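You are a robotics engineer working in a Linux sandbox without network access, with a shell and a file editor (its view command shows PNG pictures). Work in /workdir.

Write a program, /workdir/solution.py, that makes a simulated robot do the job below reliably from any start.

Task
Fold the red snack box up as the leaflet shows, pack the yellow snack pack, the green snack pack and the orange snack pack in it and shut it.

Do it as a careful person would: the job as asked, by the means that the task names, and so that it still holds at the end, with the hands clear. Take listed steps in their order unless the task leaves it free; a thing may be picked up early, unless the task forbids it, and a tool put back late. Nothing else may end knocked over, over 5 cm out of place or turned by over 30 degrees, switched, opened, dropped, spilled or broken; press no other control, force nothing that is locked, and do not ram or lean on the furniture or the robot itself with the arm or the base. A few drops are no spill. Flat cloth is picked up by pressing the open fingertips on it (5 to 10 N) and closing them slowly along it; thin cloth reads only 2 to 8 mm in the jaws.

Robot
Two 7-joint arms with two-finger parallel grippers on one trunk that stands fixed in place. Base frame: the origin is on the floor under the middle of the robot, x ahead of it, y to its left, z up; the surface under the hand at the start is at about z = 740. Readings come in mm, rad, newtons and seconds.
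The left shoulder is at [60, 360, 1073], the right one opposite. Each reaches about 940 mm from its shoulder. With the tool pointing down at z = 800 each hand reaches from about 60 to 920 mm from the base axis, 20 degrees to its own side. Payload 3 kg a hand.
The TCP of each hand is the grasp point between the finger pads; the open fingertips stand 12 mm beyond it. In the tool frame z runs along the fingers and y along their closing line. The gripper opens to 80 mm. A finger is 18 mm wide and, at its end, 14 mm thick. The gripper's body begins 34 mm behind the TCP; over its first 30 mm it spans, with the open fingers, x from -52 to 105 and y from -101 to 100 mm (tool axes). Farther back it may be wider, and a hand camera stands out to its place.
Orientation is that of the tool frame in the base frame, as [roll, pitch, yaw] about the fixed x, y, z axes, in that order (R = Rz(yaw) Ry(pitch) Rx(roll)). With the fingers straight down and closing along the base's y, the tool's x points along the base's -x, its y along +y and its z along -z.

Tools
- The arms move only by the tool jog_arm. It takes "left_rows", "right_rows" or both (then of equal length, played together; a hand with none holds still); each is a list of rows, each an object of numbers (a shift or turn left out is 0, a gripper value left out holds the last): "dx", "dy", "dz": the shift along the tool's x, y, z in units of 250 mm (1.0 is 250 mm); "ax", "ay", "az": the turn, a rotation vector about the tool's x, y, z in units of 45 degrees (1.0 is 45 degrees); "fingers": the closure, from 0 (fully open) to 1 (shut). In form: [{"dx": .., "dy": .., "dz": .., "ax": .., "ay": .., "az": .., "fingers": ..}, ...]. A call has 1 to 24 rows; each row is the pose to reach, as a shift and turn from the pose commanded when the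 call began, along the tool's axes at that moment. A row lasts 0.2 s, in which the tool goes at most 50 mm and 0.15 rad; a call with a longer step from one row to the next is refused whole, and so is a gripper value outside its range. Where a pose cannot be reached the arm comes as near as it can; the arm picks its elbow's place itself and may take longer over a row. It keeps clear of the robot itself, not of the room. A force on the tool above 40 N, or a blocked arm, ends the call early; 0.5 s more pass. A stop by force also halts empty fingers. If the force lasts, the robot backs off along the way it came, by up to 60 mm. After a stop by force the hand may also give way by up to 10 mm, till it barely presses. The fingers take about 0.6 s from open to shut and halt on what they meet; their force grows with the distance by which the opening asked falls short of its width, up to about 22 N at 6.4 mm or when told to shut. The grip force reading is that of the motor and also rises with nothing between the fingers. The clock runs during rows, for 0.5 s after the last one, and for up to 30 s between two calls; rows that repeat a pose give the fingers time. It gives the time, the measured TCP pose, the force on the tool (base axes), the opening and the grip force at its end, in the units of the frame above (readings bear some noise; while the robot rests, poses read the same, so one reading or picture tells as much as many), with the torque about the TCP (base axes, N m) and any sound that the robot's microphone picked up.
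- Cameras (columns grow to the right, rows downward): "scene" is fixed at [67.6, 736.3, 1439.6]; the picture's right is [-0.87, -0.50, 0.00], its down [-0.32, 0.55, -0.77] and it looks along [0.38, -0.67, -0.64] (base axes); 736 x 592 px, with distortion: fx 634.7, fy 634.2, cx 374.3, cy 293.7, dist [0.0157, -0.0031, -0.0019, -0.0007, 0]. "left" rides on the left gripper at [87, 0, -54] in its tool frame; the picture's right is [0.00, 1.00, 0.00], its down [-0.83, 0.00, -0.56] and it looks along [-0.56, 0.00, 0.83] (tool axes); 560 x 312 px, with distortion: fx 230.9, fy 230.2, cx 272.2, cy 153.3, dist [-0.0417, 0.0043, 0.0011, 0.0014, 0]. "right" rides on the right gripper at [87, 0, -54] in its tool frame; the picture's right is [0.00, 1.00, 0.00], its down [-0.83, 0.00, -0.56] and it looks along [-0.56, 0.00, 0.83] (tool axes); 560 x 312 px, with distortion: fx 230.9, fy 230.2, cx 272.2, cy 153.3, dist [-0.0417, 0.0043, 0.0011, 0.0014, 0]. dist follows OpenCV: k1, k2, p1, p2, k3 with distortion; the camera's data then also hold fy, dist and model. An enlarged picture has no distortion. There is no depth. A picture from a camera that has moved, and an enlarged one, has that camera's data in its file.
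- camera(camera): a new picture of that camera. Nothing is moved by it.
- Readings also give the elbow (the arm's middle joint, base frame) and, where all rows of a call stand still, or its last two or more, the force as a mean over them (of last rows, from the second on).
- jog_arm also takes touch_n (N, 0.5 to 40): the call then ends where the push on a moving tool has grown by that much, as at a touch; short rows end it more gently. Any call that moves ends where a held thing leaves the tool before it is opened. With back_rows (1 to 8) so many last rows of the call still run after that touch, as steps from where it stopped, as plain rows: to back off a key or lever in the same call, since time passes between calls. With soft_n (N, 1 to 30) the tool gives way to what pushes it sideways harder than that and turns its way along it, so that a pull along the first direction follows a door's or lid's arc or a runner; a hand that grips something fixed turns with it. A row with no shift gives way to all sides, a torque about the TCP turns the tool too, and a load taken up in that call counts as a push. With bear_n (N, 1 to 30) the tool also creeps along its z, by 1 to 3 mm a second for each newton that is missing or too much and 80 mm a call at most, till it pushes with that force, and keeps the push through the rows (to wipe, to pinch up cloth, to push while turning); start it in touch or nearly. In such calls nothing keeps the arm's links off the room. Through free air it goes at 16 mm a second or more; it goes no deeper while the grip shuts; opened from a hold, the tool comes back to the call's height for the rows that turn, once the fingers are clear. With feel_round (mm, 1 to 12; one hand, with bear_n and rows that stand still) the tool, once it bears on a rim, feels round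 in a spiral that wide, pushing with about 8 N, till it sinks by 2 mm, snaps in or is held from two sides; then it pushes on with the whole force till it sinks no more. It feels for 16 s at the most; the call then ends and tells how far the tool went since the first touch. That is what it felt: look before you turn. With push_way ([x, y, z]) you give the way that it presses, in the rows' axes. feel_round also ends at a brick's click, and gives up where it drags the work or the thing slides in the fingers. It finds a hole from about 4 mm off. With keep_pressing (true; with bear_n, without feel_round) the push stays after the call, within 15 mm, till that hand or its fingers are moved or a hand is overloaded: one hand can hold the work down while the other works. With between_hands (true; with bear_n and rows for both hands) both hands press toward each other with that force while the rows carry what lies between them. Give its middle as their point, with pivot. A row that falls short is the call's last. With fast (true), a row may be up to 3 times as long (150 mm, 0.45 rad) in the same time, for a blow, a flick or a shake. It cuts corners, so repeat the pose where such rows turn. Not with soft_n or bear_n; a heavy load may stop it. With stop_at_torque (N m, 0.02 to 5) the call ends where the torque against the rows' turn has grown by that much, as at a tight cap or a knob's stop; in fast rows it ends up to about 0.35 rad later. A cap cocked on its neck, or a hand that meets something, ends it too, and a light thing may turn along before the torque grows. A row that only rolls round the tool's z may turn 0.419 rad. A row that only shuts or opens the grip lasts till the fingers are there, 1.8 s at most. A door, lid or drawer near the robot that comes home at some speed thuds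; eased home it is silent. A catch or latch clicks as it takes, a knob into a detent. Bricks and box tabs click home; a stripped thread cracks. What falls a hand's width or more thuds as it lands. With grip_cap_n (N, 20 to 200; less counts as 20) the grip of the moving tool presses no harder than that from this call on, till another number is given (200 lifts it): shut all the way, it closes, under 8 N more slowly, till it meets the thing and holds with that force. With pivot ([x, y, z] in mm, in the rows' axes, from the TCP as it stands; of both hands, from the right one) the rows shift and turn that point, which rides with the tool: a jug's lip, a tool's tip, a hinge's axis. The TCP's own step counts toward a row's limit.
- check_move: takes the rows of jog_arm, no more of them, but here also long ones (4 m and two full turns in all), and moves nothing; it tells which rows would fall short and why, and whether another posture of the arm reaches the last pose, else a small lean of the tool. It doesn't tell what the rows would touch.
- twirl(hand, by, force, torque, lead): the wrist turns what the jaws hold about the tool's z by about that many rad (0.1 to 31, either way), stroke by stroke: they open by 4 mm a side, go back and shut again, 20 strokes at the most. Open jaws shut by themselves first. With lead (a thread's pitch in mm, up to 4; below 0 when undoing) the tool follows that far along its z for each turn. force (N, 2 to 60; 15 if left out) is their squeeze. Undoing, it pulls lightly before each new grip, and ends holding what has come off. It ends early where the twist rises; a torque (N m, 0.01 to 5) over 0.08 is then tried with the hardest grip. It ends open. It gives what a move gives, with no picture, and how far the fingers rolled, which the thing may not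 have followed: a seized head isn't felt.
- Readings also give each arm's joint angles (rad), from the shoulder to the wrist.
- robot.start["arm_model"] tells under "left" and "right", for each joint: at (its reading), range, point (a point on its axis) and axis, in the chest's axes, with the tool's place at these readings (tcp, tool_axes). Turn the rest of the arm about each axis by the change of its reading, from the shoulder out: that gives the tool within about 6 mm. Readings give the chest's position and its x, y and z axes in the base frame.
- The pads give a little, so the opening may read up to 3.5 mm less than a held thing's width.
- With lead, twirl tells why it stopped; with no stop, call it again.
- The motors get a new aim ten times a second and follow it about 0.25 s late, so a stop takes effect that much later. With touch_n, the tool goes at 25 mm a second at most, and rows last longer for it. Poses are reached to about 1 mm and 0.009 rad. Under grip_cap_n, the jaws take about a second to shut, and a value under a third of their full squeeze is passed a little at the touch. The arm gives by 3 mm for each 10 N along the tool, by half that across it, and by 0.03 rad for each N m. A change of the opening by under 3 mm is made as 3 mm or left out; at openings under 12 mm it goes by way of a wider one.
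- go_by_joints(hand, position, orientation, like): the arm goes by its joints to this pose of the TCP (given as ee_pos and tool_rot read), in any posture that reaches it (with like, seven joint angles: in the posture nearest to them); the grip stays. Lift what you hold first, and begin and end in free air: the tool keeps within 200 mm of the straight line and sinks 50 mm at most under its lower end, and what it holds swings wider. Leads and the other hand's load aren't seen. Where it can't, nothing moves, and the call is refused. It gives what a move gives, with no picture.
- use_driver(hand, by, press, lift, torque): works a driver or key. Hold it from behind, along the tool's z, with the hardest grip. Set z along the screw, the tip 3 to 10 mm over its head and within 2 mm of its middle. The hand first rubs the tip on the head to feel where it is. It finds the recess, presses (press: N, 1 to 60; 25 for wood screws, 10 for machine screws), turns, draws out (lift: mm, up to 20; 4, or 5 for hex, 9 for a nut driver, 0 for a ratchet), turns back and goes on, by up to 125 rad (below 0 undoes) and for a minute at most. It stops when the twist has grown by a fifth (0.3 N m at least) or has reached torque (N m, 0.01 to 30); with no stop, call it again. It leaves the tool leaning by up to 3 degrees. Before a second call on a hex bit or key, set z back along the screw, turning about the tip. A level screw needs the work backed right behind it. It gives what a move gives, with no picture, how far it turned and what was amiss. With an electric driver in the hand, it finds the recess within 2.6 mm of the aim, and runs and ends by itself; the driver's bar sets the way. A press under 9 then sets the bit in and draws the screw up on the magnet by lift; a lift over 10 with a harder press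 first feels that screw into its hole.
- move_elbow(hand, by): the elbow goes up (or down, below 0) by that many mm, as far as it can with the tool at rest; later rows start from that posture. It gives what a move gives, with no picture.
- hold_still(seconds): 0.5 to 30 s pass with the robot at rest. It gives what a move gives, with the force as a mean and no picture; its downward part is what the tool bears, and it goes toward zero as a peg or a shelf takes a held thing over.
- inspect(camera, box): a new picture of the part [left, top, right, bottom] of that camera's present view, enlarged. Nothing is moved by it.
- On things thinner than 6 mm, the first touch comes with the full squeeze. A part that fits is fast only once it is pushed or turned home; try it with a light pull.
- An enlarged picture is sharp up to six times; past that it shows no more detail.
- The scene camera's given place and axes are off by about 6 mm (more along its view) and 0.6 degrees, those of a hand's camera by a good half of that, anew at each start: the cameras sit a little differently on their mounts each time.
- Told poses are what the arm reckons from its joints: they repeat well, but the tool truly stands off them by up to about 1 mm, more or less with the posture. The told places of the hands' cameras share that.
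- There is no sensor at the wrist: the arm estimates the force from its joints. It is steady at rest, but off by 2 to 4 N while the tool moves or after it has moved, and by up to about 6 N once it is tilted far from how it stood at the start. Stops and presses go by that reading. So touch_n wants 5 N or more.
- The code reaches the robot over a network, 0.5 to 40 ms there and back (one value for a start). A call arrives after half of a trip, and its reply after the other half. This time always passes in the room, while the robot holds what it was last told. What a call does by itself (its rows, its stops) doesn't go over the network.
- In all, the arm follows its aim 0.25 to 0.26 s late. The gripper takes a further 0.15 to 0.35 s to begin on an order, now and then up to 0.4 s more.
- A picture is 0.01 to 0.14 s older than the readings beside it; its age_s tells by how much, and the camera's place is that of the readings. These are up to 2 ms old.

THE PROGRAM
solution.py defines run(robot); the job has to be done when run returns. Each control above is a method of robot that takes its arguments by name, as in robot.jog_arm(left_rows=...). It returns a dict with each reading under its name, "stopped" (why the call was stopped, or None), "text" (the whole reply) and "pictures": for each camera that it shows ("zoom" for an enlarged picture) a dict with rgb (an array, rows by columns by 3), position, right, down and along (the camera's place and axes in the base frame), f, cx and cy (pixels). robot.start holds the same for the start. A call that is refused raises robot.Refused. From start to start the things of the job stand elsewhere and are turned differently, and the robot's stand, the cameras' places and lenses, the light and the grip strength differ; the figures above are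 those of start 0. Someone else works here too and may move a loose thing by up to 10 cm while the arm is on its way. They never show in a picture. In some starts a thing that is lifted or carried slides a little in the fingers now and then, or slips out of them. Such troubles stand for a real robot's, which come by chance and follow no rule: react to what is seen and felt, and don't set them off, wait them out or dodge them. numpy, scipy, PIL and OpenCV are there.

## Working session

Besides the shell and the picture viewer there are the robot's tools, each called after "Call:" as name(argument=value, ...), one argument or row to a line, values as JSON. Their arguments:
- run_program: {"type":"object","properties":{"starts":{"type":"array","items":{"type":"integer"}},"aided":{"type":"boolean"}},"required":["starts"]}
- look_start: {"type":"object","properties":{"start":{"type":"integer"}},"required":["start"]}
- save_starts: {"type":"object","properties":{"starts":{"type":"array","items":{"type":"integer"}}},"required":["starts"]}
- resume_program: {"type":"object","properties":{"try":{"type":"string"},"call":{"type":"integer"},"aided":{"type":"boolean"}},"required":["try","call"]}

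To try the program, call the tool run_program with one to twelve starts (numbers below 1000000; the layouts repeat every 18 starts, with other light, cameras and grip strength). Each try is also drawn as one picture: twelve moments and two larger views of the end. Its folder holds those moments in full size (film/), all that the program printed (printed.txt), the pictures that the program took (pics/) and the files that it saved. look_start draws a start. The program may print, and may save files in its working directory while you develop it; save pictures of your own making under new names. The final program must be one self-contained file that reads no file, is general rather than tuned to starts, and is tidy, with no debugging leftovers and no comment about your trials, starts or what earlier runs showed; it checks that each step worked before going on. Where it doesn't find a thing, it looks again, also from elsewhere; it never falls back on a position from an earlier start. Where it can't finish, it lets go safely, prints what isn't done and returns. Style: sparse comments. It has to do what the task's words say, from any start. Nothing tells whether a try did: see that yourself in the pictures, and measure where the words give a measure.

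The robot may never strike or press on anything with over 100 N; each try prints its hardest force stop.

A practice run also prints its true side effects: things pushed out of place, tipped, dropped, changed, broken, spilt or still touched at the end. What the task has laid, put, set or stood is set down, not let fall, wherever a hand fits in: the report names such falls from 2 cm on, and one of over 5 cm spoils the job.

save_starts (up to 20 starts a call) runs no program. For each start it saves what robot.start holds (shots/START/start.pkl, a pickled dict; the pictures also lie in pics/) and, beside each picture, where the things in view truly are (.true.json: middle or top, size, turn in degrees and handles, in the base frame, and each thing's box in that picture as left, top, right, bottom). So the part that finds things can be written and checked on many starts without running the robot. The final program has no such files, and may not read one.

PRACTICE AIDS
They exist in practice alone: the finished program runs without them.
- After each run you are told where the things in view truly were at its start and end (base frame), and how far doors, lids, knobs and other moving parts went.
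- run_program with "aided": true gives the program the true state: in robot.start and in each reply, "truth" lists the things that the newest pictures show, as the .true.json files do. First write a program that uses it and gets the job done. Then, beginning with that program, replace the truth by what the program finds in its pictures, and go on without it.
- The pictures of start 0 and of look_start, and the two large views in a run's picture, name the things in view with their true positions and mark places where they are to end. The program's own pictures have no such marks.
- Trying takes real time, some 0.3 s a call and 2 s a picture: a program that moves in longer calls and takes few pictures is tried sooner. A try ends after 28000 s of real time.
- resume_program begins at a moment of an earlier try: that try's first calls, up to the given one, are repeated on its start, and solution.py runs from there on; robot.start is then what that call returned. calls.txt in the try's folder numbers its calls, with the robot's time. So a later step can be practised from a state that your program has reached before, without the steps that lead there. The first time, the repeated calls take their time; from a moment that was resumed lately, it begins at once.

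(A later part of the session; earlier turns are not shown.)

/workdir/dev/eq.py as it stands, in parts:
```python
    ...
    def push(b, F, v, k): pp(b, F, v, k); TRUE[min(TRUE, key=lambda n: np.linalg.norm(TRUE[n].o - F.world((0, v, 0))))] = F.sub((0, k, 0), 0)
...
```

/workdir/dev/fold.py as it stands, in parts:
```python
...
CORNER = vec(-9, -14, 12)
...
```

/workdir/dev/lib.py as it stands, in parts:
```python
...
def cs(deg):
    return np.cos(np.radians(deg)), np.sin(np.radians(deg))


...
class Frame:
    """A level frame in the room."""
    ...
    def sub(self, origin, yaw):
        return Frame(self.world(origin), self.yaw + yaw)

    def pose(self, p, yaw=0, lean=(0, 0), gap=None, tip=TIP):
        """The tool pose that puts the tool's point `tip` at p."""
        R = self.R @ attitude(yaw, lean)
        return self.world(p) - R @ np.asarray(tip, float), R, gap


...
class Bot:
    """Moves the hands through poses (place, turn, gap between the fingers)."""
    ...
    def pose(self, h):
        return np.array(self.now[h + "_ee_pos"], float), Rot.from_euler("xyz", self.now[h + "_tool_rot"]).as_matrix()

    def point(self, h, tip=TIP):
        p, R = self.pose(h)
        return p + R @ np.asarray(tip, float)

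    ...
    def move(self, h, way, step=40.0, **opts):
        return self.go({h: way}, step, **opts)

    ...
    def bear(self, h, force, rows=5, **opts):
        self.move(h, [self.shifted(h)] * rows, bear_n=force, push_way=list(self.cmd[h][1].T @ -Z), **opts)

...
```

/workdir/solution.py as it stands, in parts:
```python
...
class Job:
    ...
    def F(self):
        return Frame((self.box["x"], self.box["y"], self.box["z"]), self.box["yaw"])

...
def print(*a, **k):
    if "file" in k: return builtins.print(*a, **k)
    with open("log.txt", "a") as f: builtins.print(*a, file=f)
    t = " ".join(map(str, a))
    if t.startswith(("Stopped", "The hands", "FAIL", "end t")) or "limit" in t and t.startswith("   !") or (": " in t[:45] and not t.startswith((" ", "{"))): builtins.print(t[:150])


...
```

Call:
run_program(
  starts=[111,109],
  aided=true,
)

```text
start 111: the program ran to its end; ended at 649 s after 322 calls; force stops 1, the hardest at 40 N; side effects: none; picture: runs/073_start111/film.png
truly, at the start (base frame, mm): red snack box middle [432.0, 202.0, 753.0], turned 0.0 degrees; yellow snack pack middle [563.0, -95.0, 762.0], turned -63.0 degrees; red snack box inside top [432.0, 203.0, 755.0], turned 0.0 degrees; green snack pack middle [431.0, -92.0, 762.0], turned -92.0 degrees; orange snack pack middle [294.0, -81.0, 762.0], turned -100.0 degrees; red snack box right back ear middle [543.0, 317.0, 753.0], turned to 0.0 degrees (shut 90.0, open 0.0); red snack box right lid wing middle [533.0, 432.0, 753.0], turned to 0.0 degrees (shut 90.0, open 0.0); red snack box back wall middle [432.0, 318.0, 753.0], turned to -0.0 degrees (shut 90.0, open 0.0); red snack box right side middle [543.0, 201.0, 753.0], turned to 0.0 degrees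 (shut 90.0, open 0.0); red snack box lid middle [432.0, 429.0, 753.0], turned to 0.0 degrees (shut 90.0, open 0.0); order box board middle [432.0, 208.0, 746.0], turned -90.0 degrees; red snack box inner wall middle [431.0, 30.0, 753.0], turned to 0.0 degrees (shut 90.0, open 0.0); red snack box wall top middle [431.0, 57.0, 753.0], turned to -0.0 degrees (shut 90.0, open 0.0); red snack box right front ear middle [542.0, 84.0, 753.0], turned to -0.0 degrees (shut 90.0, open 0.0); red snack box left back ear middle [321.0, 318.0, 753.0], turned to 0.0 degrees (shut 90.0, open 0.0); red snack box front wall middle [431.0, 85.0, 753.0], turned to -0.0 degrees (shut 90.0, open 0.0)
truly, at the end (base frame, mm): red snack box middle [382.0, 147.0, 753.0], turned 0.0 degrees; yellow snack pack middle [380.0, 102.0, 765.0], turned -1.0 degrees; red snack box inside top [382.0, 148.0, 755.0], turned 0.0 degrees; green snack pack middle [379.0, 144.0, 765.0], turned 179.0 degrees; orange snack pack middle [382.0, 193.0, 765.0], turned 179.0 degrees; red snack box lid flap middle [383.0, 480.0, 754.0], turned to 0.1 degrees (shut 90.0, open 0.0); red snack box right lid wing middle [484.0, 377.0, 754.0], turned to 0.3 degrees (shut 90.0, open 0.0); red snack box lid middle [383.0, 374.0, 753.0], turned to -0.0 degrees (shut 90.0, open 0.0); red snack box left lid wing middle [281.0, 377.0, 754.0], turned to 0.1 degrees (shut 90.0, open 0.0); red snack box back wall middle [382.0, 263.0, 753.0], turned to 0.0 degrees (shut 90.0, open 0.0); red snack box right back ear middle [441.0, 235.0, 778.0], turned to 89.0 degrees (shut 90.0, open 0.0); red snack box left back ear middle [324.0, 235.0, 777.0], turned to 89.2 degrees (shut 90.0, open 0.0); order box board middle [432.0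, 208.0, 746.0], turned -90.0 degrees; red snack box right side middle [469.0, 147.0, 778.0], turned to 90.3 degrees (shut 90.0, open 0.0)
truly, parts that move: red snack box right back ear turns from 90 (shut) to 0 (open) degrees: 0 at the start, -60.3 to 153.2 on the way, 89 at the end; red snack box right lid wing turns from 90 (shut) to 0 (open) degrees: 0 at the start, 0 to 0.3 on the way, 0.3 at the end; red snack box back wall turns from 90 (shut) to 0 (open) degrees: -0 at the start, -0.6 to 0.6 on the way, 0 at the end; red snack box right side turns from 90 (shut) to 0 (open) degrees: 0 at the start, 0 to 155.2 on the way, 90.3 at the end; red snack box lid turns from 90 (shut) to 0 (open) degrees: 0 at the start, 0 to 0.7 on the way, -0 at the end; red snack box inner wall turns from 90 (shut) to 0 (open) degrees: 0 at the start, 0 to 100.3 on the way, 92.5 at the end; red snack box wall top turns from 90 (shut) to 0 (open) degrees: -0 at the start, -0.1 to 98.6 on the way, 86.6 at the end; red snack box right front ear turns from 90 (shut) to 0 (open) degrees: -0 at the start, -52.5 to 153.5 on the way, 89.6 at the end
   ! t=347.6 stopped in row 11 (left hand): the force on the tool passed its limit at 40 N  L[0.2 0.1 0.3] R[0.3 1.3 0.4]
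lock the front wall: injected at down9
FAIL call 173 t=368 box 393,217,755 y-1 t1 
end t=649 box 382,147,753 y0 t0 fS=90 nBE=89 fBE=89 BW=0 LID=-0 nW=0 fW=0 FL=0

start 109: the program ran to its end; ended at 670 s after 333 calls; force stops 2, the hardest at 40 N; side effects: none; picture: runs/073_start109/film.png
truly, at the start (base frame, mm): red snack box middle [436.0, 122.0, 753.0], turned 0.0 degrees; yellow snack pack middle [595.0, -211.0, 762.0], turned 39.0 degrees; red snack box inside top [436.0, 123.0, 755.0], turned 0.0 degrees; green snack pack middle [434.0, -172.0, 762.0], turned -92.0 degrees; orange snack pack middle [322.0, -156.0, 762.0], turned -100.0 degrees; red snack box right side middle [547.0, 121.0, 753.0], turned to 0.0 degrees (shut 90.0, open 0.0); red snack box right back ear middle [548.0, 236.0, 753.0], turned to 0.0 degrees (shut 90.0, open 0.0); order box board middle [436.0, 128.0, 746.0], turned -90.0 degrees; red snack box back wall middle [437.0, 238.0, 753.0], turned to -0.0 degrees (shut 90.0, open 0.0); red snack box right front ear middle [546.0, 3.0, 753.0], turned to -0.0 degrees (shut 90.0, open 0.0); red snack box front wall middle [435.0, 5.0, 753.0], turned to -0.0 degrees (shut 90.0, open 0.0); red snack box wall top middle [435.0, -23.0, 753.0], turned to -0.0 degrees (shut 90.0, open 0.0); red snack box left side middle [325.0, 122.0, 753.0], turned to 0.0 degrees (shut 90.0, open 0.0); red snack box right lid wing middle [539.0, 351.0, 753.0], turned to 0.0 degrees (shut 90.0, open 0.0); red snack box inner wall middle [435.0, -50.0, 753.0], turned to 0.0 degrees (shut 90.0, open 0.0); red snack box lid middle [438.0, 349.0, 753.0], turned to 0.0 degrees (shut 90.0, open 0.0)
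truly, at the end (base frame, mm): red snack box middle [397.0, 150.0, 753.0], turned 0.0 degrees; yellow snack pack middle [396.0, 108.0, 765.0], turned -1.0 degrees; red snack box inside top [397.0, 152.0, 755.0], turned 0.0 degrees; green snack pack middle [397.0, 150.0, 765.0], turned 179.0 degrees; orange snack pack middle [399.0, 195.0, 765.0], turned 179.0 degrees; red snack box lid flap middle [400.0, 484.0, 754.0], turned to 0.9 degrees (shut 90.0, open 0.0); red snack box lid middle [399.0, 377.0, 753.0], turned to -0.0 degrees (shut 90.0, open 0.0); red snack box right lid wing middle [500.0, 380.0, 754.0], turned to 0.2 degrees (shut 90.0, open 0.0); red snack box left lid wing middle [298.0, 381.0, 754.0], turned to 0.2 degrees (shut 90.0, open 0.0); red snack box back wall middle [398.0, 266.0, 753.0], turned to 0.0 degrees (shut 90.0, open 0.0); red snack box right back ear middle [457.0, 238.0, 778.0], turned to 88.9 degrees (shut 90.0, open 0.0); red snack box left back ear middle [339.0, 239.0, 777.0], turned to 89.0 degrees (shut 90.0, open 0.0); red snack box right side middle [483.0, 149.0, 778.0], turned to 90.3 degrees (shut 90.0, open 0.0); red snack box left side middle [311.0, 151.0, 778.0], turned to 91.5 degrees (shut 90.0, open 0.0)
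truly, parts that move: red snack box right side turns from 90 (shut) to 0 (open) degrees: 0 at the start, 0 to 155.1 on the way, 90.3 at the end; red snack box right back ear turns from 90 (shut) to 0 (open) degrees: 0 at the start, -59.9 to 152.8 on the way, 88.9 at the end; red snack box back wall turns from 90 (shut) to 0 (open) degrees: -0 at the start, -0.2 to 1.5 on the way, 0 at the end; red snack box right front ear turns from 90 (shut) to 0 (open) degrees: -0 at the start, -52.9 to 153 on the way, 89.6 at the end; red snack box front wall turns from 90 (shut) to 0 (open) degrees: -0 at the start, -1.2 to 90.5 on the way, 89.4 at the end; red snack box wall top turns from 90 (shut) to 0 (open) degrees: -0 at the start, -0.1 to 98.4 on the way, 86.6 at the end; red snack box left side turns from 90 (shut) to 0 (open) degrees: 0 at the start, 0 to 158.8 on the way, 91.5 at the end; red snack box right lid wing turns from 90 (shut) to 0 (open) degrees: 0 at the start, 0 to 0.3 on the way, 0.2 at the end
lock the front wall: injected at down9
FAIL call 176 t=369 box 396,147,754 y-1 t0 
   ! t=415.6 stopped in row 3 (left hand): the force on the tool passed its limit at 40 N  L[ 0.2  0.8 -0.1] R[-2.4  1.   1.7]
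   ! t=416.4 stopped in row 2 (left hand): the force on the tool passed its limit at 40 N  L[-0.6  3.4  2.4] R[-1.7 -3.   1.3]
lock the front wall: stopped in row 2 (left hand): the force on the tool passed its limit at 40 N (the readings are from after the stop); the commande
FAIL call 202 t=416 box 396,152,756 y-1 t1 WT=74 IW=96
end t=670 box 397,150,753 y0 t0 nS=92 fS=90 nBE=89 fBE=89 BW=0 LID=-0 nW=0 fW=0 FL=1
```

```bash
cd /workdir/runs; for s in 111 109; do echo "--- $s"; sed -n '/=== lock/,/=== pack/p' 073_start$s/log.txt | grep -vE "^(roll|down[123])" | sed -E 's/the force on the tool passed its//; s/ y-?[0-9] / /' | cut -c1-150; done
```

```text
--- 111
=== lock the front wall call 146 t=319
in z0=0.0 t=339 [ -11.4 -207.7   -0.1] F[ -0.4 -10.1   3.9] gap 0.0/26N box 393,215,753 t0 FW=-0
52 t=343 [ -11.3 -157.6   63. ] F[ 0.  -2.6 -0.5] gap 0.0/27N box 393,215,753 t0 FW=45 WT=9 IW=8
out t=345 [ -11.4 -219.2    8.3] F[-0.5  0.1  0.1] gap 0.0/27N box 393,215,753 t0 FW=18 WT=1 IW=1
   ! t=347.6 stopped in row 11 (left hand):  limit at 40 N  L[0.2 0.1 0.3] R[0.3 1.3 0.4]
under t=351 [ -11.9 -177.9   38.5] F[ 1.7 -4.5  3.1] gap 0.0/27N box 393,217,753 t0 FW=31 WT=6 IW=6
55 t=352 [ -12.3 -152.5   61.9] F[ 2.3 -3.5  1.6] gap 0.0/27N box 393,217,753 t0 FW=48 WT=8 IW=7
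90 t=355 [ -12.6 -129.6   61.1] F[ 0.  -1.5  1.6] gap 60.3/0N box 393,217,753 t0 FW=86 WT=7 IW=6
down6 t=367 [-12.4 -76.6   6.2] F[0.8 1.8 0.9] gap 32.6/2N box 393,217,753 t0 IW=54
down9 t=368 [-12.1 -76.7   8. ] F[ 1.4  1.5 -1.4] gap 32.6/2N box 393,217,755 t1 
lock the front wall: injected at down9
FAIL call 173 t=368 box 393,217,755 t1 
   HANDS 6 mm apart, row 2, t=375.2
SEE#17 l share 0.98 at 393.4 217.3 -1.6 err 0.4 0.3 -0.6 FW=54(52) WT=47(56) IW=35(29)
behind t=403 [ -11.7 -102.5   41.9] F[-0.5 -0.1  1.8] gap 50.2/1N box 393,217,753 t0 FW=53 WT=77 IW=36
caught t=406 [-12.4 -75.8  47.8] F[ 0.7 -2.2 -0.1] gap 41.8/1N box 393,217,754 t0 FW=90 WT=58 IW=30
down6 t=412 [-11.7 -78.1   7.2] F[ 1.  -2.2  6.5] gap 31.5/3N box 393,217,753 t0 IW=55
down9 t=412 [-11.9 -77.7   8.7] F[ 2.  -0.8  0.3] gap 31.5/3N box 393,217,754 t1 
   HEARD heard: click, click
pinch t=416 [-12.4 -87.    8.7] F[ -2.  -14.4   2.4] gap 9.5/28N box 393,218,754 t0 WT=80 IW=100
released t=420 box 393,218,753 t0 
SEE#18 l share 0.99 at 393.8 218.0 -1.9 err 0.8 -0.0 0.1 FW=89(90) WT=87(80) IW=89(99)
seat t=446 [-47.9 -82.   51.7] F[-1.4 -1.2 15. ] gap 0.0/30N box 393,218,753 t0 fS=90 WT=87 IW=92
seat t=452 [ 46.3 -81.4  51.9] F[-3.8 -2.8 15.2] gap 0.0/30N box 393,218,753 t0 
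SEE#19 l share 0.99 at 393.8 218.3 -1.8 err 0.8 0.3 0.2 FW=89(89) WT=88(88) IW=89(92)
=== pack the snacks call 220 t=461
--- 109
=== lock the front wall call 150 t=322
in z0=-0.1 t=343 [ -11.8 -207.3    0.1] F[ -0.6 -10.3   2.2] gap 0.0/21N box 396,147,753 t0 
52 t=346 [ -11.3 -157.8   62.7] F[-0.2 -1.6  0.4] gap 0.0/22N box 396,147,753 t0 FW=16 WT=52 IW=13
out t=349 [ -11.8 -218.4    8.1] F[-1.4  1.7  0.3] gap 0.0/21N box 396,147,753 t0 FW=2 WT=22 IW=-1
under t=352 [ -11.5 -176.    36.6] F[-2.4 -0.4  0.1] gap 0.0/22N box 396,147,753 t0 FW=10 WT=41 IW=7
55 t=354 [ -11.7 -152.    62.4] F[-0.6 -2.2  1.1] gap 0.0/21N box 396,147,756 t2 FW=26 WT=49 IW=9
90 t=357 [ -11.8 -129.6   61.4] F[-0.7 -2.   3.2] gap 59.4/0N box 396,147,753 t0 FW=69 WT=43 IW=8
down6 t=369 [-11.1 -77.2   6.9] F[-1.6  0.4  5.3] gap 31.7/4N box 396,147,753 t0 IW=54
down9 t=369 [-11.2 -76.8   7.7] F[-1.5  1.8  0.2] gap 31.7/3N box 396,147,754 t0 
lock the front wall: injected at down9
FAIL call 176 t=369 box 396,147,754 t0 
SEE#17 l share 0.98 at 396.2 147.1 -0.6 err 0.2 0.1 0.4 FW=54(52) WT=46(57) IW=36(28)
behind t=405 [ -11.9 -102.1   42.2] F[-0.7  2.2  4.3] gap 49.5/0N box 396,147,753 t0 FW=52 WT=78 IW=34
caught t=408 [-11.9 -74.3  48. ] F[-1.2 -1.4  2.1] gap 41.8/1N box 396,147,754 t0 FW=90 WT=58 IW=28
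down6 t=414 [-12.3 -77.2   8.2] F[-2.2 -0.6  6.6] gap 31.5/3N box 396,147,753 t0 IW=54
down9 t=415 [-12.3 -77.1   8.4] F[-3.   0.1  1.7] gap 31.5/3N box 396,147,754 t0 
   ! t=415.6 stopped in row 3 (left hand):  limit at 40 N  L[ 0.2  0.8 -0.1] R[-2.4  1.   1.7]
   ! t=416.4 stopped in row 2 (left hand):  limit at 40 N  L[-0.6  3.4  2.4] R[-1.7 -3.   1.3]
lock the front wall: stopped in row 2 (left hand):  limit at 40 N (the readings are from after the stop); the commanded pose is now the measured one
FAIL call 202 t=416 box 396,152,756 t1 WT=74 IW=96
SEE#18 l share 0.99 at 396.8 154.7 -0.6 err 0.8 0.7 0.4 FW=89(90) WT=87(70) IW=89(109)
behind t=450 [ -11.4 -102.4   41.1] F[-1.5  0.6  2.5] gap 49.9/0N box 396,154,753 t0 WT=70 IW=108
caught t=454 [-12.3 -75.6  47.1] F[-3.6 -0.5  1.6] gap 41.1/0N box 396,154,753 t0 
down6 t=459 [-11.9 -78.4   7.4] F[-2.3 -2.6  5.7] gap 30.4/2N box 396,154,753 t0 FW=90 IW=80
down9 t=460 [-11.9 -78.4   7.9] F[-1.7 -1.1  1. ] gap 30.4/2N box 396,154,754 t0 
   HEARD heard: click, click
pinch t=463 [-12.3 -86.6   8.9] F[  0.2 -10.    0.7] gap 9.5/28N box 396,156,754 t0 WT=80 IW=101
released t=468 box 397,155,753 t0 
SEE#19 l share 0.99 at 397.4 155.7 -0.6 err 0.4 0.7 0.4 FW=88(90) WT=91(80) IW=90(99)
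seat t=492 [-46.5 -81.4  52.2] F[-3.3  0.9 14.7] gap 0.0/22N box 397,156,753 t0 fS=90 WT=83 IW=96
seat t=500 [ 46.1 -80.8  51.8] F[-5.5  0.7 16.1] gap 0.0/22N box 397,155,753 t0 WT=86 IW=93
SEE#20 l share 0.98 at 397.6 155.8 -0.6 err 0.6 0.8 0.4 FW=88(89) WT=90(87) IW=90(92)
=== pack the snacks call 249 t=509
```

```bash
cd /workdir/dev && cat lib.py see.py fold.py > ../solution.py && cat >> ../solution.py <<'EOF'
STOPS = []
def trace(b, part, opts):
    if "limit" in (b.now["stopped"] or ""): STOPS.append(b.now["stopped"][8:32])
Bot.trace = trace
def T(b, name):
    for t in b.now.get("truth") or []:
        if t["name"] == name: b.__dict__.setdefault("TT", {})[name] = t
    return b.TT[name]
def run(robot):
    b = Bot(robot); h = "left"; width = 48.5; b.holder = "right"
    zf = b.point(h, CORNER)[2]
    for rnd in range(2):
      for force in (22, 19, 16, 13):
        globals()["HOLD_N"] = force
        b.bear("right", force, keep_pressing=True)
        del STOPS[:]; push = []; ang = []; x0 = None
        for k in range(12):
            t = T(b, "red snack box"); F = Frame((*t["centre"][:2], zf), t["yaw"]); H = F.sub((86.5, -30, 0), 180); x0 = x0 or F.o[0]
            at = lambda x, z: H.pose((x, 9, z), 90, (0, 0), 0, CORNER)
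            try:
                b.move(h, [at(-width - 6, 0.3), at(5 - width, 0.3)], 2.5); push.append(b.now["left_ft_force"][0])
                b.move(h, [at((5 - width) * cs(a)[0], (width - 5) * cs(a)[1]) for a in (3, 6, 10, 13)]); ang.append(T(b, "red snack box right side")["now"])
                b.move(h, [at(-width - 8, 10), at(-width - 8, 0.5)], 12)
            except Trouble as e:
                print("trouble", str(e)[:40]); b.move(h, [at(-width - 8, 10), at(-width - 8, 0.5)], 12); b.bear("right", force, keep_pressing=True)
        print(force, "stops", len(STOPS), "push %.1f..%.1f" % (min(push), max(push)), "angle", np.round(ang).astype(int), "creep %.0f" % (F.o[0] - x0))
EOF
python3 -m py_compile ../solution.py
```

```text
(no output)
```

Call:
resume_program(
  try="070_start109",
  call=74,
  aided=true,
)

```text
start 109: the program ran to its end; ended at 559 s after 298 calls; force stops 1, the hardest at 40 N; side effects: order is still touched; picture: runs/074_start109/film.png
truly, at the start (base frame, mm): red snack box middle [436.0, 122.0, 753.0], turned 0.0 degrees; yellow snack pack middle [595.0, -211.0, 762.0], turned 39.0 degrees; red snack box inside top [436.0, 123.0, 755.0], turned 0.0 degrees; green snack pack middle [434.0, -172.0, 762.0], turned -92.0 degrees; orange snack pack middle [322.0, -156.0, 762.0], turned -100.0 degrees; red snack box right side middle [547.0, 121.0, 753.0], turned to 0.0 degrees (shut 90.0, open 0.0); red snack box right back ear middle [548.0, 236.0, 753.0], turned to 0.0 degrees (shut 90.0, open 0.0); order box board middle [436.0, 128.0, 746.0], turned -90.0 degrees; red snack box back wall middle [437.0, 238.0, 753.0], turned to -0.0 degrees (shut 90.0, open 0.0); red snack box right front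 ear middle [546.0, 3.0, 753.0], turned to -0.0 degrees (shut 90.0, open 0.0); red snack box front wall middle [435.0, 5.0, 753.0], turned to -0.0 degrees (shut 90.0, open 0.0); red snack box wall top middle [435.0, -23.0, 753.0], turned to -0.0 degrees (shut 90.0, open 0.0); red snack box left side middle [325.0, 122.0, 753.0], turned to 0.0 degrees (shut 90.0, open 0.0); red snack box right lid wing middle [539.0, 351.0, 753.0], turned to 0.0 degrees (shut 90.0, open 0.0); red snack box inner wall middle [435.0, -50.0, 753.0], turned to 0.0 degrees (shut 90.0, open 0.0); red snack box lid middle [438.0, 349.0, 753.0], turned to 0.0 degrees (shut 90.0, open 0.0)
truly, at the end (base frame, mm): red snack box middle [367.0, 153.0, 753.0], turned 5.0 degrees; yellow snack pack middle [596.0, -211.0, 762.0], turned 39.0 degrees; green snack pack middle [434.0, -172.0, 762.0], turned -92.0 degrees; orange snack pack middle [322.0, -156.0, 762.0], turned -100.0 degrees; red snack box right side middle [477.0, 163.0, 753.0], turned to 0.0 degrees (shut 90.0, open 0.0); red snack box left side middle [281.0, 145.0, 778.0], turned to 91.3 degrees (shut 90.0, open 0.0); red snack box front wall middle [377.0, 37.0, 754.0], turned to 0.0 degrees (shut 90.0, open 0.0); order box board middle [437.0, 128.0, 746.0], turned -90.0 degrees; red snack box right front ear middle [488.0, 46.0, 754.0], turned to 0.0 degrees (shut 90.0, open 0.0); red snack box left front ear middle [273.0, 32.0, 778.0], turned to -37.9 degrees (shut 90.0, open 0.0); red snack box wall top middle [380.0, 9.0, 754.0], turned to -0.0 degrees (shut 90.0, open 0.0); red snack box inner wall middle [382.0, -18.0, 754.0], turned to -0.0 degrees (shut 90.0, open 0.0); red snack box back wall middle [356.0, 268.0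, 753.0], turned to 0.0 degrees (shut 90.0, open 0.0); red snack box right back ear middle [467.0, 278.0, 754.0], turned to 0.0 degrees (shut 90.0, open 0.0); red snack box left back ear middle [254.0, 252.0, 778.0], turned to -38.4 degrees (shut 90.0, open 0.0); red snack box lid middle [346.0, 379.0, 753.0], turned to -0.0 degrees (shut 90.0, open 0.0)
truly, parts that move: red snack box right side turns from 90 (shut) to 0 (open) degrees: 0 at the start, 0 to 12.4 on the way, 0 at the end; red snack box right back ear turns from 90 (shut) to 0 (open) degrees: 0 at the start, 0 to 0 on the way, 0 at the end; red snack box back wall turns from 90 (shut) to 0 (open) degrees: -0 at the start, -0 to 0.1 on the way, 0 at the end; red snack box right front ear turns from 90 (shut) to 0 (open) degrees: -0 at the start, -0 to -0 on the way, 0 at the end; red snack box front wall turns from 90 (shut) to 0 (open) degrees: -0 at the start, -0 to 0.6 on the way, 0 at the end; red snack box wall top turns from 90 (shut) to 0 (open) degrees: -0 at the start, -0 to -0 on the way, -0 at the end; red snack box left side turns from 90 (shut) to 0 (open) degrees: 0 at the start, 0 to 158.9 on the way, 91.3 at the end; red snack box right lid wing turns from 90 (shut) to 0 (open) degrees: 0 at the start, 0 to 0.2 on the way, 0.2 at the end
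22 stops 0 push 8.4..12.3 angle [12 12 11 11 12 12 11 11 11 11 12 12] creep -4
19 stops 0 push 9.1..12.8 angle [12 12 12 12 12 11 12 12 12 12 11 11] creep -2
16 stops 0 push 8.9..12.3 angle [11 11 11 11 11 12 12 11 12 11 11 11] creep -3
13 stops 1 push 6.9..11.6 angle [ 9 10 10 11 11 11  1  9 10 11 11 11] creep -11
22 stops 0 push 9.2..12.5 angle [11 11 12 11 12 11 11 12 11 11 12 12] creep -1
19 stops 0 push 9.0..11.5 angle [11 12 12 11 12 12 12 12 12 11 12 12] creep 0
16 stops 0 push 8.4..11.9 angle [11 12 12 11 12 12 11 12 12 12 11 12] creep -1
13 stops 0 push 5.1..11.9 angle [10 11 10 11 11 12 11 12 10 12 12 11] creep -8
```

```bash
cd /workdir/dev && python3 fin.py && cp ../solution.py old/final2.py
```

```text
unused: []
undefined: []
1282 lines; 0 over 120; 0 over 130; semicolons: []
```

Call:
run_program(
  starts=[114,115,116,117,118,119],
  aided=false,
)

```text
start 114: the program ran to its end; ended at 845 s after 410 calls; force stops 0; side effects: none; picture: runs/075_start114/film.png
truly, at the start (base frame, mm): red snack box middle [538.0, 97.0, 753.0], turned 0.0 degrees; yellow snack pack middle [701.0, -179.0, 762.0], turned -23.0 degrees; red snack box inside top [538.0, 99.0, 755.0], turned 0.0 degrees; green snack pack middle [539.0, -196.0, 762.0], turned -92.0 degrees; orange snack pack middle [438.0, -204.0, 762.0], turned 179.0 degrees; red snack box inner wall middle [539.0, -75.0, 753.0], turned to 0.0 degrees (shut 90.0, open 0.0); order box board middle [538.0, 104.0, 746.0], turned -90.0 degrees; red snack box back wall middle [538.0, 213.0, 753.0], turned to -0.0 degrees (shut 90.0, open 0.0); red snack box wall top middle [538.0, -47.0, 753.0], turned to -0.0 degrees (shut 90.0, open 0.0); red snack box right side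 middle [649.0, 97.0, 753.0], turned to 0.0 degrees (shut 90.0, open 0.0); red snack box right back ear middle [649.0, 213.0, 753.0], turned to 0.0 degrees (shut 90.0, open 0.0); red snack box left side middle [427.0, 97.0, 753.0], turned to 0.0 degrees (shut 90.0, open 0.0); red snack box front wall middle [538.0, -19.0, 753.0], turned to -0.0 degrees (shut 90.0, open 0.0); red snack box left back ear middle [427.0, 212.0, 753.0], turned to 0.0 degrees (shut 90.0, open 0.0); red snack box right front ear middle [649.0, -20.0, 753.0], turned to -0.0 degrees (shut 90.0, open 0.0); red snack box left front ear middle [427.0, -21.0, 753.0], turned to -0.0 degrees (shut 90.0, open 0.0)
truly, at the end (base frame, mm): red snack box inside top [476.0, -76.0, 755.0], turned -1.0 degrees; red snack box wall top middle [474.0, -167.0, 803.0], turned to 86.2 degrees (shut 90.0, open 0.0); red snack box front wall middle [474.0, -170.0, 778.0], turned to 89.4 degrees (shut 90.0, open 0.0); red snack box inner wall middle [474.0, -163.0, 779.0], turned to 92.9 degrees (shut 90.0, open 0.0); red snack box lid middle [476.0, -71.0, 799.0], turned to 94.6 degrees (shut 90.0, open 0.0); red snack box left side middle [390.0, -77.0, 778.0], turned to 91.5 degrees (shut 90.0, open 0.0); red snack box left lid wing middle [394.0, -72.0, 780.0], turned to 90.2 degrees (shut 90.0, open 0.0); red snack box right side middle [562.0, -80.0, 778.0], turned to 90.3 degrees (shut 90.0, open 0.0); red snack box back wall middle [478.0, 14.0, 778.0], turned to 87.6 degrees (shut 90.0, open 0.0)
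truly, parts that move: red snack box inner wall turns from 90 (shut) to 0 (open) degrees: 0 at the start, 0 to 109.3 on the way, 92.9 at the end; red snack box back wall turns from 90 (shut) to 0 (open) degrees: -0 at the start, -0.4 to 90.5 on the way, 87.6 at the end; red snack box wall top turns from 90 (shut) to 0 (open) degrees: -0 at the start, -0.1 to 98.5 on the way, 86.2 at the end; red snack box right side turns from 90 (shut) to 0 (open) degrees: 0 at the start, 0 to 154.8 on the way, 90.3 at the end; red snack box right back ear turns from 90 (shut) to 0 (open) degrees: 0 at the start, -59.2 to 153.5 on the way, 89.5 at the end; red snack box left side turns from 90 (shut) to 0 (open) degrees: 0 at the start, 0 to 159.3 on the way, 91.5 at the end; red snack box front wall turns from 90 (shut) to 0 (open) degrees: -0 at the start, -1.5 to 90.9 on the way, 89.4 at the end; red snack box left back ear turns from 90 (shut) to 0 (open) degrees: 0 at the start, -73.4 to 153.3 on the way, 89.5 at the end

start 115: the program ran to its end; ended at 862 s after 406 calls; force stops 1, the hardest at 66 N; side effects: none; picture: runs/075_start115/film.png
truly, at the start (base frame, mm): red snack box middle [445.0, 163.0, 753.0], turned 0.0 degrees; yellow snack pack middle [530.0, -130.0, 762.0], turned -87.0 degrees; red snack box inside top [445.0, 165.0, 755.0], turned 0.0 degrees; green snack pack middle [626.0, -151.0, 758.0], turned -90.0 degrees; orange snack pack middle [452.0, -127.0, 762.0], turned -100.0 degrees; red snack box back wall middle [445.0, 280.0, 753.0], turned to -0.0 degrees (shut 90.0, open 0.0); red snack box right back ear middle [556.0, 279.0, 753.0], turned to 0.0 degrees (shut 90.0, open 0.0); red snack box right side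 middle [556.0, 163.0, 753.0], turned to 0.0 degrees (shut 90.0, open 0.0); order box board middle [445.0, 170.0, 746.0], turned -90.0 degrees; red snack box lid middle [445.0, 391.0, 753.0], turned to 0.0 degrees (shut 90.0, open 0.0); red snack box right lid wing middle [546.0, 394.0, 753.0], turned to 0.0 degrees (shut 90.0, open 0.0); red snack box left back ear middle [334.0, 279.0, 753.0], turned to 0.0 degrees (shut 90.0, open 0.0); red snack box left side middle [334.0, 163.0, 753.0], turned to 0.0 degrees (shut 90.0, open 0.0); red snack box left lid wing middle [344.0, 394.0, 753.0], turned to 0.0 degrees (shut 90.0, open 0.0); red snack box front wall middle [445.0, 47.0, 753.0], turned to -0.0 degrees (shut 90.0, open 0.0); red snack box right front ear middle [556.0, 46.0, 753.0], turned to -0.0 degrees (shut 90.0, open 0.0)
truly, at the end (base frame, mm): red snack box inside top [459.0, -75.0, 755.0], turned -1.0 degrees; red snack box wall top middle [458.0, -166.0, 803.0], turned to 84.8 degrees (shut 90.0, open 0.0); red snack box front wall middle [458.0, -169.0, 778.0], turned to 89.4 degrees (shut 90.0, open 0.0); red snack box inner wall middle [458.0, -162.0, 779.0], turned to 94.3 degrees (shut 90.0, open 0.0); red snack box lid flap middle [458.0, -157.0, 778.0], turned to 86.3 degrees (shut 90.0, open 0.0); red snack box lid middle [459.0, -70.0, 800.0], turned to 93.5 degrees (shut 90.0, open 0.0); red snack box left side middle [373.0, -76.0, 778.0], turned to 91.3 degrees (shut 90.0, open 0.0); red snack box left lid wing middle [377.0, -72.0, 781.0], turned to 90.0 degrees (shut 90.0, open 0.0); red snack box right side middle [545.0, -78.0, 778.0], turned to 90.4 degrees (shut 90.0, open 0.0); order box board middle [445.0, 170.0, 746.0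], turned -90.0 degrees; red snack box back wall middle [460.0, 15.0, 778.0], turned to 88.0 degrees (shut 90.0, open 0.0)
truly, parts that move: red snack box back wall turns from 90 (shut) to 0 (open) degrees: -0 at the start, -0.2 to 90.5 on the way, 88 at the end; red snack box right back ear turns from 90 (shut) to 0 (open) degrees: 0 at the start, -59.9 to 152.7 on the way, 89.5 at the end; red snack box right side turns from 90 (shut) to 0 (open) degrees: 0 at the start, 0 to 155.1 on the way, 90.4 at the end; red snack box lid turns from 90 (shut) to 0 (open) degrees: 0 at the start, 0 to 93.5 on the way, 93.5 at the end; red snack box right lid wing turns from 90 (shut) to 0 (open) degrees: 0 at the start, 0 to 163.4 on the way, 94.6 at the end; red snack box left back ear turns from 90 (shut) to 0 (open) degrees: 0 at the start, -71.6 to 152.4 on the way, 89.5 at the end; red snack box left side turns from 90 (shut) to 0 (open) degrees: 0 at the start, 0 to 158.8 on the way, 91.3 at the end; red snack box left lid wing turns from 90 (shut) to 0 (open) degrees: 0 at the start, 0 to 160.4 on the way, 90 at the end

start 116: the program ran to its end; ended at 943 s after 448 calls; force stops 1, the hardest at 42 N; side effects: none; picture: runs/075_start116/film.png
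truly, at the start (base frame, mm): red snack box middle [486.0, 159.0, 753.0], turned 0.0 degrees; yellow snack pack middle [577.0, -191.0, 762.0], turned 99.0 degrees; red snack box inside top [486.0, 161.0, 755.0], turned 0.0 degrees; green snack pack middle [487.0, -134.0, 762.0], turned -92.0 degrees; orange snack pack middle [386.0, -69.0, 762.0], turned -175.0 degrees; red snack box right back ear middle [597.0, 275.0, 753.0], turned to 0.0 degrees (shut 90.0, open 0.0); red snack box back wall middle [486.0, 275.0, 753.0], turned to -0.0 degrees (shut 90.0, open 0.0); red snack box right side middle [597.0, 159.0, 753.0], turned to 0.0 degrees (shut 90.0, open 0.0); red snack box inner wall middle [487.0, -13.0, 753.0], turned to 0.0 degrees (shut 90.0, open 0.0); order box board middle [486.0, 166.0, 746.0], turned -90.0 degrees; red snack box right lid wing middle [587.0, 390.0, 753.0], turned to 0.0 degrees (shut 90.0, open 0.0); red snack box lid middle [486.0, 386.0, 753.0], turned to 0.0 degrees (shut 90.0, open 0.0); red snack box wall top middle [487.0, 15.0, 753.0], turned to -0.0 degrees (shut 90.0, open 0.0); red snack box left back ear middle [375.0, 275.0, 753.0], turned to 0.0 degrees (shut 90.0, open 0.0); red snack box right front ear middle [597.0, 42.0, 753.0], turned to -0.0 degrees (shut 90.0, open 0.0); red snack box front wall middle [486.0, 43.0, 753.0], turned to -0.0 degrees (shut 90.0, open 0.0)
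truly, at the end (base frame, mm): red snack box inside top [420.0, -79.0, 755.0], turned 0.0 degrees; red snack box wall top middle [419.0, -170.0, 803.0], turned to 87.0 degrees (shut 90.0, open 0.0); red snack box front wall middle [419.0, -173.0, 778.0], turned to 89.4 degrees (shut 90.0, open 0.0); red snack box inner wall middle [419.0, -166.0, 779.0], turned to 92.2 degrees (shut 90.0, open 0.0); red snack box lid middle [420.0, -74.0, 800.0], turned to 94.1 degrees (shut 90.0, open 0.0); red snack box right side middle [506.0, -82.0, 778.0], turned to 90.4 degrees (shut 90.0, open 0.0); red snack box right lid wing middle [501.0, -77.0, 781.0], turned to 93.9 degrees (shut 90.0, open 0.0); red snack box left side middle [334.0, -80.0, 778.0], turned to 91.1 degrees (shut 90.0, open 0.0); red snack box left lid wing middle [338.0, -76.0, 781.0], turned to 89.8 degrees (shut 90.0, open 0.0); order box board middle [487.0, 166.0, 746.0], turned -90.0 degrees; red snack box back wall middle [421.0, 12.0, 778.0], turned to 87.5 degrees (shut 90.0, open 0.0)
truly, parts that move: red snack box right back ear turns from 90 (shut) to 0 (open) degrees: 0 at the start, -59.6 to 152.6 on the way, 89.5 at the end; red snack box back wall turns from 90 (shut) to 0 (open) degrees: -0 at the start, -0.3 to 90.5 on the way, 87.5 at the end; red snack box right side turns from 90 (shut) to 0 (open) degrees: 0 at the start, 0 to 155 on the way, 90.4 at the end; red snack box inner wall turns from 90 (shut) to 0 (open) degrees: 0 at the start, -0.6 to 100.1 on the way, 92.2 at the end; red snack box right lid wing turns from 90 (shut) to 0 (open) degrees: 0 at the start, 0 to 162.1 on the way, 93.9 at the end; red snack box lid turns from 90 (shut) to 0 (open) degrees: 0 at the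 start, 0 to 94.1 on the way, 94.1 at the end; red snack box wall top turns from 90 (shut) to 0 (open) degrees: -0 at the start, -0.1 to 98.5 on the way, 87 at the end; red snack box left back ear turns from 90 (shut) to 0 (open) degrees: 0 at the start, -72.9 to 154.5 on the way, 89.8 at the end
stand the near side up: stopped in row 23 (right hand): the force on the tool passed its limit at 42 N (the readings are from after the stop); the commanded pose is now the measured one

start 117: the program ran to its end; ended at 858 s after 409 calls; force stops 1, the hardest at 76 N; side effects: none; picture: runs/075_start117/film.png
truly, at the start (base frame, mm): red snack box middle [445.0, 163.0, 753.0], turned 0.0 degrees; yellow snack pack middle [611.0, -149.0, 762.0], turned 39.0 degrees; red snack box inside top [445.0, 165.0, 755.0], turned 0.0 degrees; green snack pack middle [496.0, -148.0, 762.0], turned 81.0 degrees; orange snack pack middle [318.0, -174.0, 762.0], turned -69.0 degrees; red snack box right back ear middle [556.0, 279.0, 753.0], turned to 0.0 degrees (shut 90.0, open 0.0); red snack box back wall middle [445.0, 280.0, 753.0], turned to -0.0 degrees (shut 90.0, open 0.0); red snack box right lid wing middle [546.0, 394.0, 753.0], turned to 0.0 degrees (shut 90.0, open 0.0); order box leaflet middle [748.0, 200.0, 873.0], turned -82.0 degrees; red snack box right side middle [556.0, 164.0, 753.0], turned to 0.0 degrees (shut 90.0, open 0.0); red snack box lid middle [445.0, 391.0, 753.0], turned to 0.0 degrees (shut 90.0, open 0.0); order box board middle [445.0, 170.0, 746.0], turned -90.0 degrees; red snack box inner wall middle [445.0, -8.0, 753.0], turned to 0.0 degrees (shut 90.0, open 0.0); red snack box wall top middle [445.0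, 19.0, 753.0], turned to -0.0 degrees (shut 90.0, open 0.0); red snack box right front ear middle [556.0, 46.0, 753.0], turned to -0.0 degrees (shut 90.0, open 0.0); red snack box left back ear middle [334.0, 279.0, 753.0], turned to 0.0 degrees (shut 90.0, open 0.0)
truly, at the end (base frame, mm): red snack box inside top [457.0, -80.0, 755.0], turned -1.0 degrees; red snack box wall top middle [456.0, -171.0, 803.0], turned to 86.5 degrees (shut 90.0, open 0.0); red snack box front wall middle [456.0, -174.0, 778.0], turned to 89.4 degrees (shut 90.0, open 0.0); red snack box inner wall middle [456.0, -167.0, 779.0], turned to 92.7 degrees (shut 90.0, open 0.0); red snack box lid flap middle [456.0, -162.0, 778.0], turned to 86.3 degrees (shut 90.0, open 0.0); red snack box lid middle [457.0, -75.0, 800.0], turned to 93.5 degrees (shut 90.0, open 0.0); red snack box left side middle [371.0, -81.0, 778.0], turned to 91.2 degrees (shut 90.0, open 0.0); red snack box left lid wing middle [375.0, -77.0, 781.0], turned to 90.4 degrees (shut 90.0, open 0.0); red snack box right lid wing middle [538.0, -79.0, 781.0], turned to 94.1 degrees (shut 90.0, open 0.0); red snack box right side middle [543.0, -83.0, 778.0], turned to 90.4 degrees (shut 90.0, open 0.0); order box board middle [445.0, 170.0, 746.0], turned -90.0 degrees; red snack box back wall middle [458.0, 10.0, 778.0], turned to 87.8 degrees (shut 90.0, open 0.0)
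truly, parts that move: red snack box right back ear turns from 90 (shut) to 0 (open) degrees: 0 at the start, -60.2 to 153.1 on the way, 89.5 at the end; red snack box back wall turns from 90 (shut) to 0 (open) degrees: -0 at the start, -0.7 to 90.5 on the way, 87.8 at the end; red snack box right lid wing turns from 90 (shut) to 0 (open) degrees: 0 at the start, 0 to 162.3 on the way, 94.1 at the end; red snack box right side turns from 90 (shut) to 0 (open) degrees: 0 at the start, 0 to 155.1 on the way, 90.4 at the end; red snack box lid turns from 90 (shut) to 0 (open) degrees: 0 at the start, 0 to 93.5 on the way, 93.5 at the end; red snack box inner wall turns from 90 (shut) to 0 (open) degrees: 0 at the start, -0.6 to 106.5 on the way, 92.7 at the end; red snack box wall top turns from 90 (shut) to 0 (open) degrees: -0 at the start, -0.1 to 98.7 on the way, 86.5 at the end; red snack box right front ear turns from 90 (shut) to 0 (open) degrees: -0 at the start, -52.7 to 153.4 on the way, 89.6 at the end

start 118: the program ran to its end; ended at 882 s after 424 calls; force stops 2, the hardest at 42 N; side effects: none; picture: runs/075_start118/film.png
truly, at the start (base frame, mm): red snack box middle [436.0, 162.0, 753.0], turned 0.0 degrees; yellow snack pack middle [573.0, -101.0, 762.0], turned -5.0 degrees; red snack box inside top [436.0, 164.0, 755.0], turned 0.0 degrees; green snack pack middle [437.0, -131.0, 762.0], turned -92.0 degrees; orange snack pack middle [312.0, -127.0, 762.0], turned -155.0 degrees; red snack box right back ear middle [547.0, 278.0, 753.0], turned to 0.0 degrees (shut 90.0, open 0.0); red snack box back wall middle [436.0, 278.0, 753.0], turned to -0.0 degrees (shut 90.0, open 0.0); red snack box right side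 middle [548.0, 162.0, 753.0], turned to 0.0 degrees (shut 90.0, open 0.0); order box board middle [436.0, 169.0, 746.0], turned -90.0 degrees; red snack box right lid wing middle [538.0, 393.0, 753.0], turned to 0.0 degrees (shut 90.0, open 0.0); red snack box lid middle [436.0, 389.0, 753.0], turned to 0.0 degrees (shut 90.0, open 0.0); red snack box left back ear middle [325.0, 278.0, 753.0], turned to 0.0 degrees (shut 90.0, open 0.0); red snack box left side middle [325.0, 162.0, 753.0], turned to 0.0 degrees (shut 90.0, open 0.0); red snack box left lid wing middle [335.0, 393.0, 753.0], turned to 0.0 degrees (shut 90.0, open 0.0); red snack box inner wall middle [437.0, -9.0, 753.0], turned to 0.0 degrees (shut 90.0, open 0.0); red snack box front wall middle [437.0, 46.0, 753.0], turned to -0.0 degrees (shut 90.0, open 0.0)
truly, at the end (base frame, mm): red snack box inside top [448.0, -79.0, 755.0], turned -1.0 degrees; red snack box wall top middle [447.0, -169.0, 803.0], turned to 84.9 degrees (shut 90.0, open 0.0); red snack box front wall middle [447.0, -173.0, 778.0], turned to 89.4 degrees (shut 90.0, open 0.0); red snack box inner wall middle [447.0, -165.0, 779.0], turned to 94.2 degrees (shut 90.0, open 0.0); red snack box lid flap middle [447.0, -161.0, 782.0], turned to 87.0 degrees (shut 90.0, open 0.0); red snack box lid middle [448.0, -74.0, 802.0], turned to 92.7 degrees (shut 90.0, open 0.0); red snack box left lid wing middle [366.0, -76.0, 783.0], turned to 90.3 degrees (shut 90.0, open 0.0); red snack box left side middle [362.0, -80.0, 778.0], turned to 91.4 degrees (shut 90.0, open 0.0); red snack box right lid wing middle [529.0, -78.0, 783.0], turned to 94.3 degrees (shut 90.0, open 0.0); red snack box right side middle [534.0, -82.0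, 778.0], turned to 90.4 degrees (shut 90.0, open 0.0); order box board middle [437.0, 169.0, 746.0], turned -90.0 degrees; red snack box back wall middle [449.0, 12.0, 778.0], turned to 87.4 degrees (shut 90.0, open 0.0)
truly, parts that move: red snack box right back ear turns from 90 (shut) to 0 (open) degrees: 0 at the start, -60 to 152.9 on the way, 89.5 at the end; red snack box back wall turns from 90 (shut) to 0 (open) degrees: -0 at the start, -0.5 to 90.5 on the way, 87.4 at the end; red snack box right side turns from 90 (shut) to 0 (open) degrees: 0 at the start, 0 to 155.1 on the way, 90.4 at the end; red snack box right lid wing turns from 90 (shut) to 0 (open) degrees: 0 at the start, 0 to 162.7 on the way, 94.3 at the end; red snack box lid turns from 90 (shut) to 0 (open) degrees: 0 at the start, 0 to 93.2 on the way, 92.7 at the end; red snack box left back ear turns from 90 (shut) to 0 (open) degrees: 0 at the start, -73 to 153.4 on the way, 89.5 at the end; red snack box left side turns from 90 (shut) to 0 (open) degrees: 0 at the start, 0 to 159.2 on the way, 91.4 at the end; red snack box left lid wing turns from 90 (shut) to 0 (open) degrees: 0 at the start, 0 to 159.9 on the way, 90.3 at the end

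start 119: the program ran to its end; ended at 923 s after 436 calls; force stops 1, the hardest at 40 N; side effects: none; picture: runs/075_start119/film.png
truly, at the start (base frame, mm): red snack box middle [445.0, 163.0, 753.0], turned 0.0 degrees; yellow snack pack middle [532.0, -175.0, 762.0], turned 108.0 degrees; red snack box inside top [445.0, 165.0, 755.0], turned 0.0 degrees; green snack pack middle [445.0, -130.0, 762.0], turned -92.0 degrees; orange snack pack middle [339.0, -179.0, 762.0], turned 33.0 degrees; red snack box right side middle [556.0, 163.0, 753.0], turned to 0.0 degrees (shut 90.0, open 0.0); red snack box right back ear middle [556.0, 279.0, 753.0], turned to 0.0 degrees (shut 90.0, open 0.0); order box board middle [445.0, 170.0, 746.0], turned -90.0 degrees; red snack box back wall middle [445.0, 280.0, 753.0], turned to -0.0 degrees (shut 90.0, open 0.0); red snack box right front ear middle [556.0, 46.0, 753.0], turned to -0.0 degrees (shut 90.0, open 0.0); red snack box front wall middle [445.0, 47.0, 753.0], turned to -0.0 degrees (shut 90.0, open 0.0); order box leaflet middle [789.0, 137.0, 873.0], turned -90.0 degrees; red snack box wall top middle [445.0, 19.0, 753.0], turned to -0.0 degrees (shut 90.0, open 0.0); red snack box left side middle [334.0, 163.0, 753.0], turned to 0.0 degrees (shut 90.0, open 0.0); red snack box right lid wing middle [546.0, 394.0, 753.0], turned to 0.0 degrees (shut 90.0, open 0.0); red snack box inner wall middle [445.0, -8.0, 753.0], turned to 0.0 degrees (shut 90.0, open 0.0)
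truly, at the end (base frame, mm): red snack box inside top [456.0, -76.0, 755.0], turned -1.0 degrees; red snack box wall top middle [455.0, -166.0, 803.0], turned to 85.6 degrees (shut 90.0, open 0.0); red snack box front wall middle [455.0, -169.0, 778.0], turned to 89.4 degrees (shut 90.0, open 0.0); red snack box lid flap middle [455.0, -158.0, 783.0], turned to 87.3 degrees (shut 90.0, open 0.0); red snack box inner wall middle [455.0, -162.0, 779.0], turned to 93.5 degrees (shut 90.0, open 0.0); red snack box lid middle [456.0, -70.0, 803.0], turned to 92.4 degrees (shut 90.0, open 0.0); red snack box left lid wing middle [374.0, -72.0, 784.0], turned to 90.3 degrees (shut 90.0, open 0.0); red snack box left side middle [370.0, -76.0, 778.0], turned to 91.3 degrees (shut 90.0, open 0.0); red snack box right lid wing middle [537.0, -75.0, 784.0], turned to 93.7 degrees (shut 90.0, open 0.0); red snack box right side middle [543.0, -79.0, 778.0], turned to 90.3 degrees (shut 90.0, open 0.0); order box board middle [445.0, 170.0, 746.0], turned -90.0 degrees; red snack box back wall middle [458.0, 15.0, 778.0], turned to 87.5 degrees (shut 90.0, open 0.0)
truly, parts that move: red snack box right side turns from 90 (shut) to 0 (open) degrees: 0 at the start, 0 to 155.1 on the way, 90.3 at the end; red snack box right back ear turns from 90 (shut) to 0 (open) degrees: 0 at the start, -59.9 to 153 on the way, 89.5 at the end; red snack box back wall turns from 90 (shut) to 0 (open) degrees: -0 at the start, -0.3 to 90.5 on the way, 87.5 at the end; red snack box right front ear turns from 90 (shut) to 0 (open) degrees: -0 at the start, -52.4 to 154.1 on the way, 89.6 at the end; red snack box front wall turns from 90 (shut) to 0 (open) degrees: -0 at the start, -0 to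 90.5 on the way, 89.4 at the end; red snack box wall top turns from 90 (shut) to 0 (open) degrees: -0 at the start, -0.1 to 98.4 on the way, 85.6 at the end; red snack box left side turns from 90 (shut) to 0 (open) degrees: 0 at the start, 0 to 157.9 on the way, 91.3 at the end; red snack box right lid wing turns from 90 (shut) to 0 (open) degrees: 0 at the start, 0 to 161.2 on the way, 93.7 at the end
```

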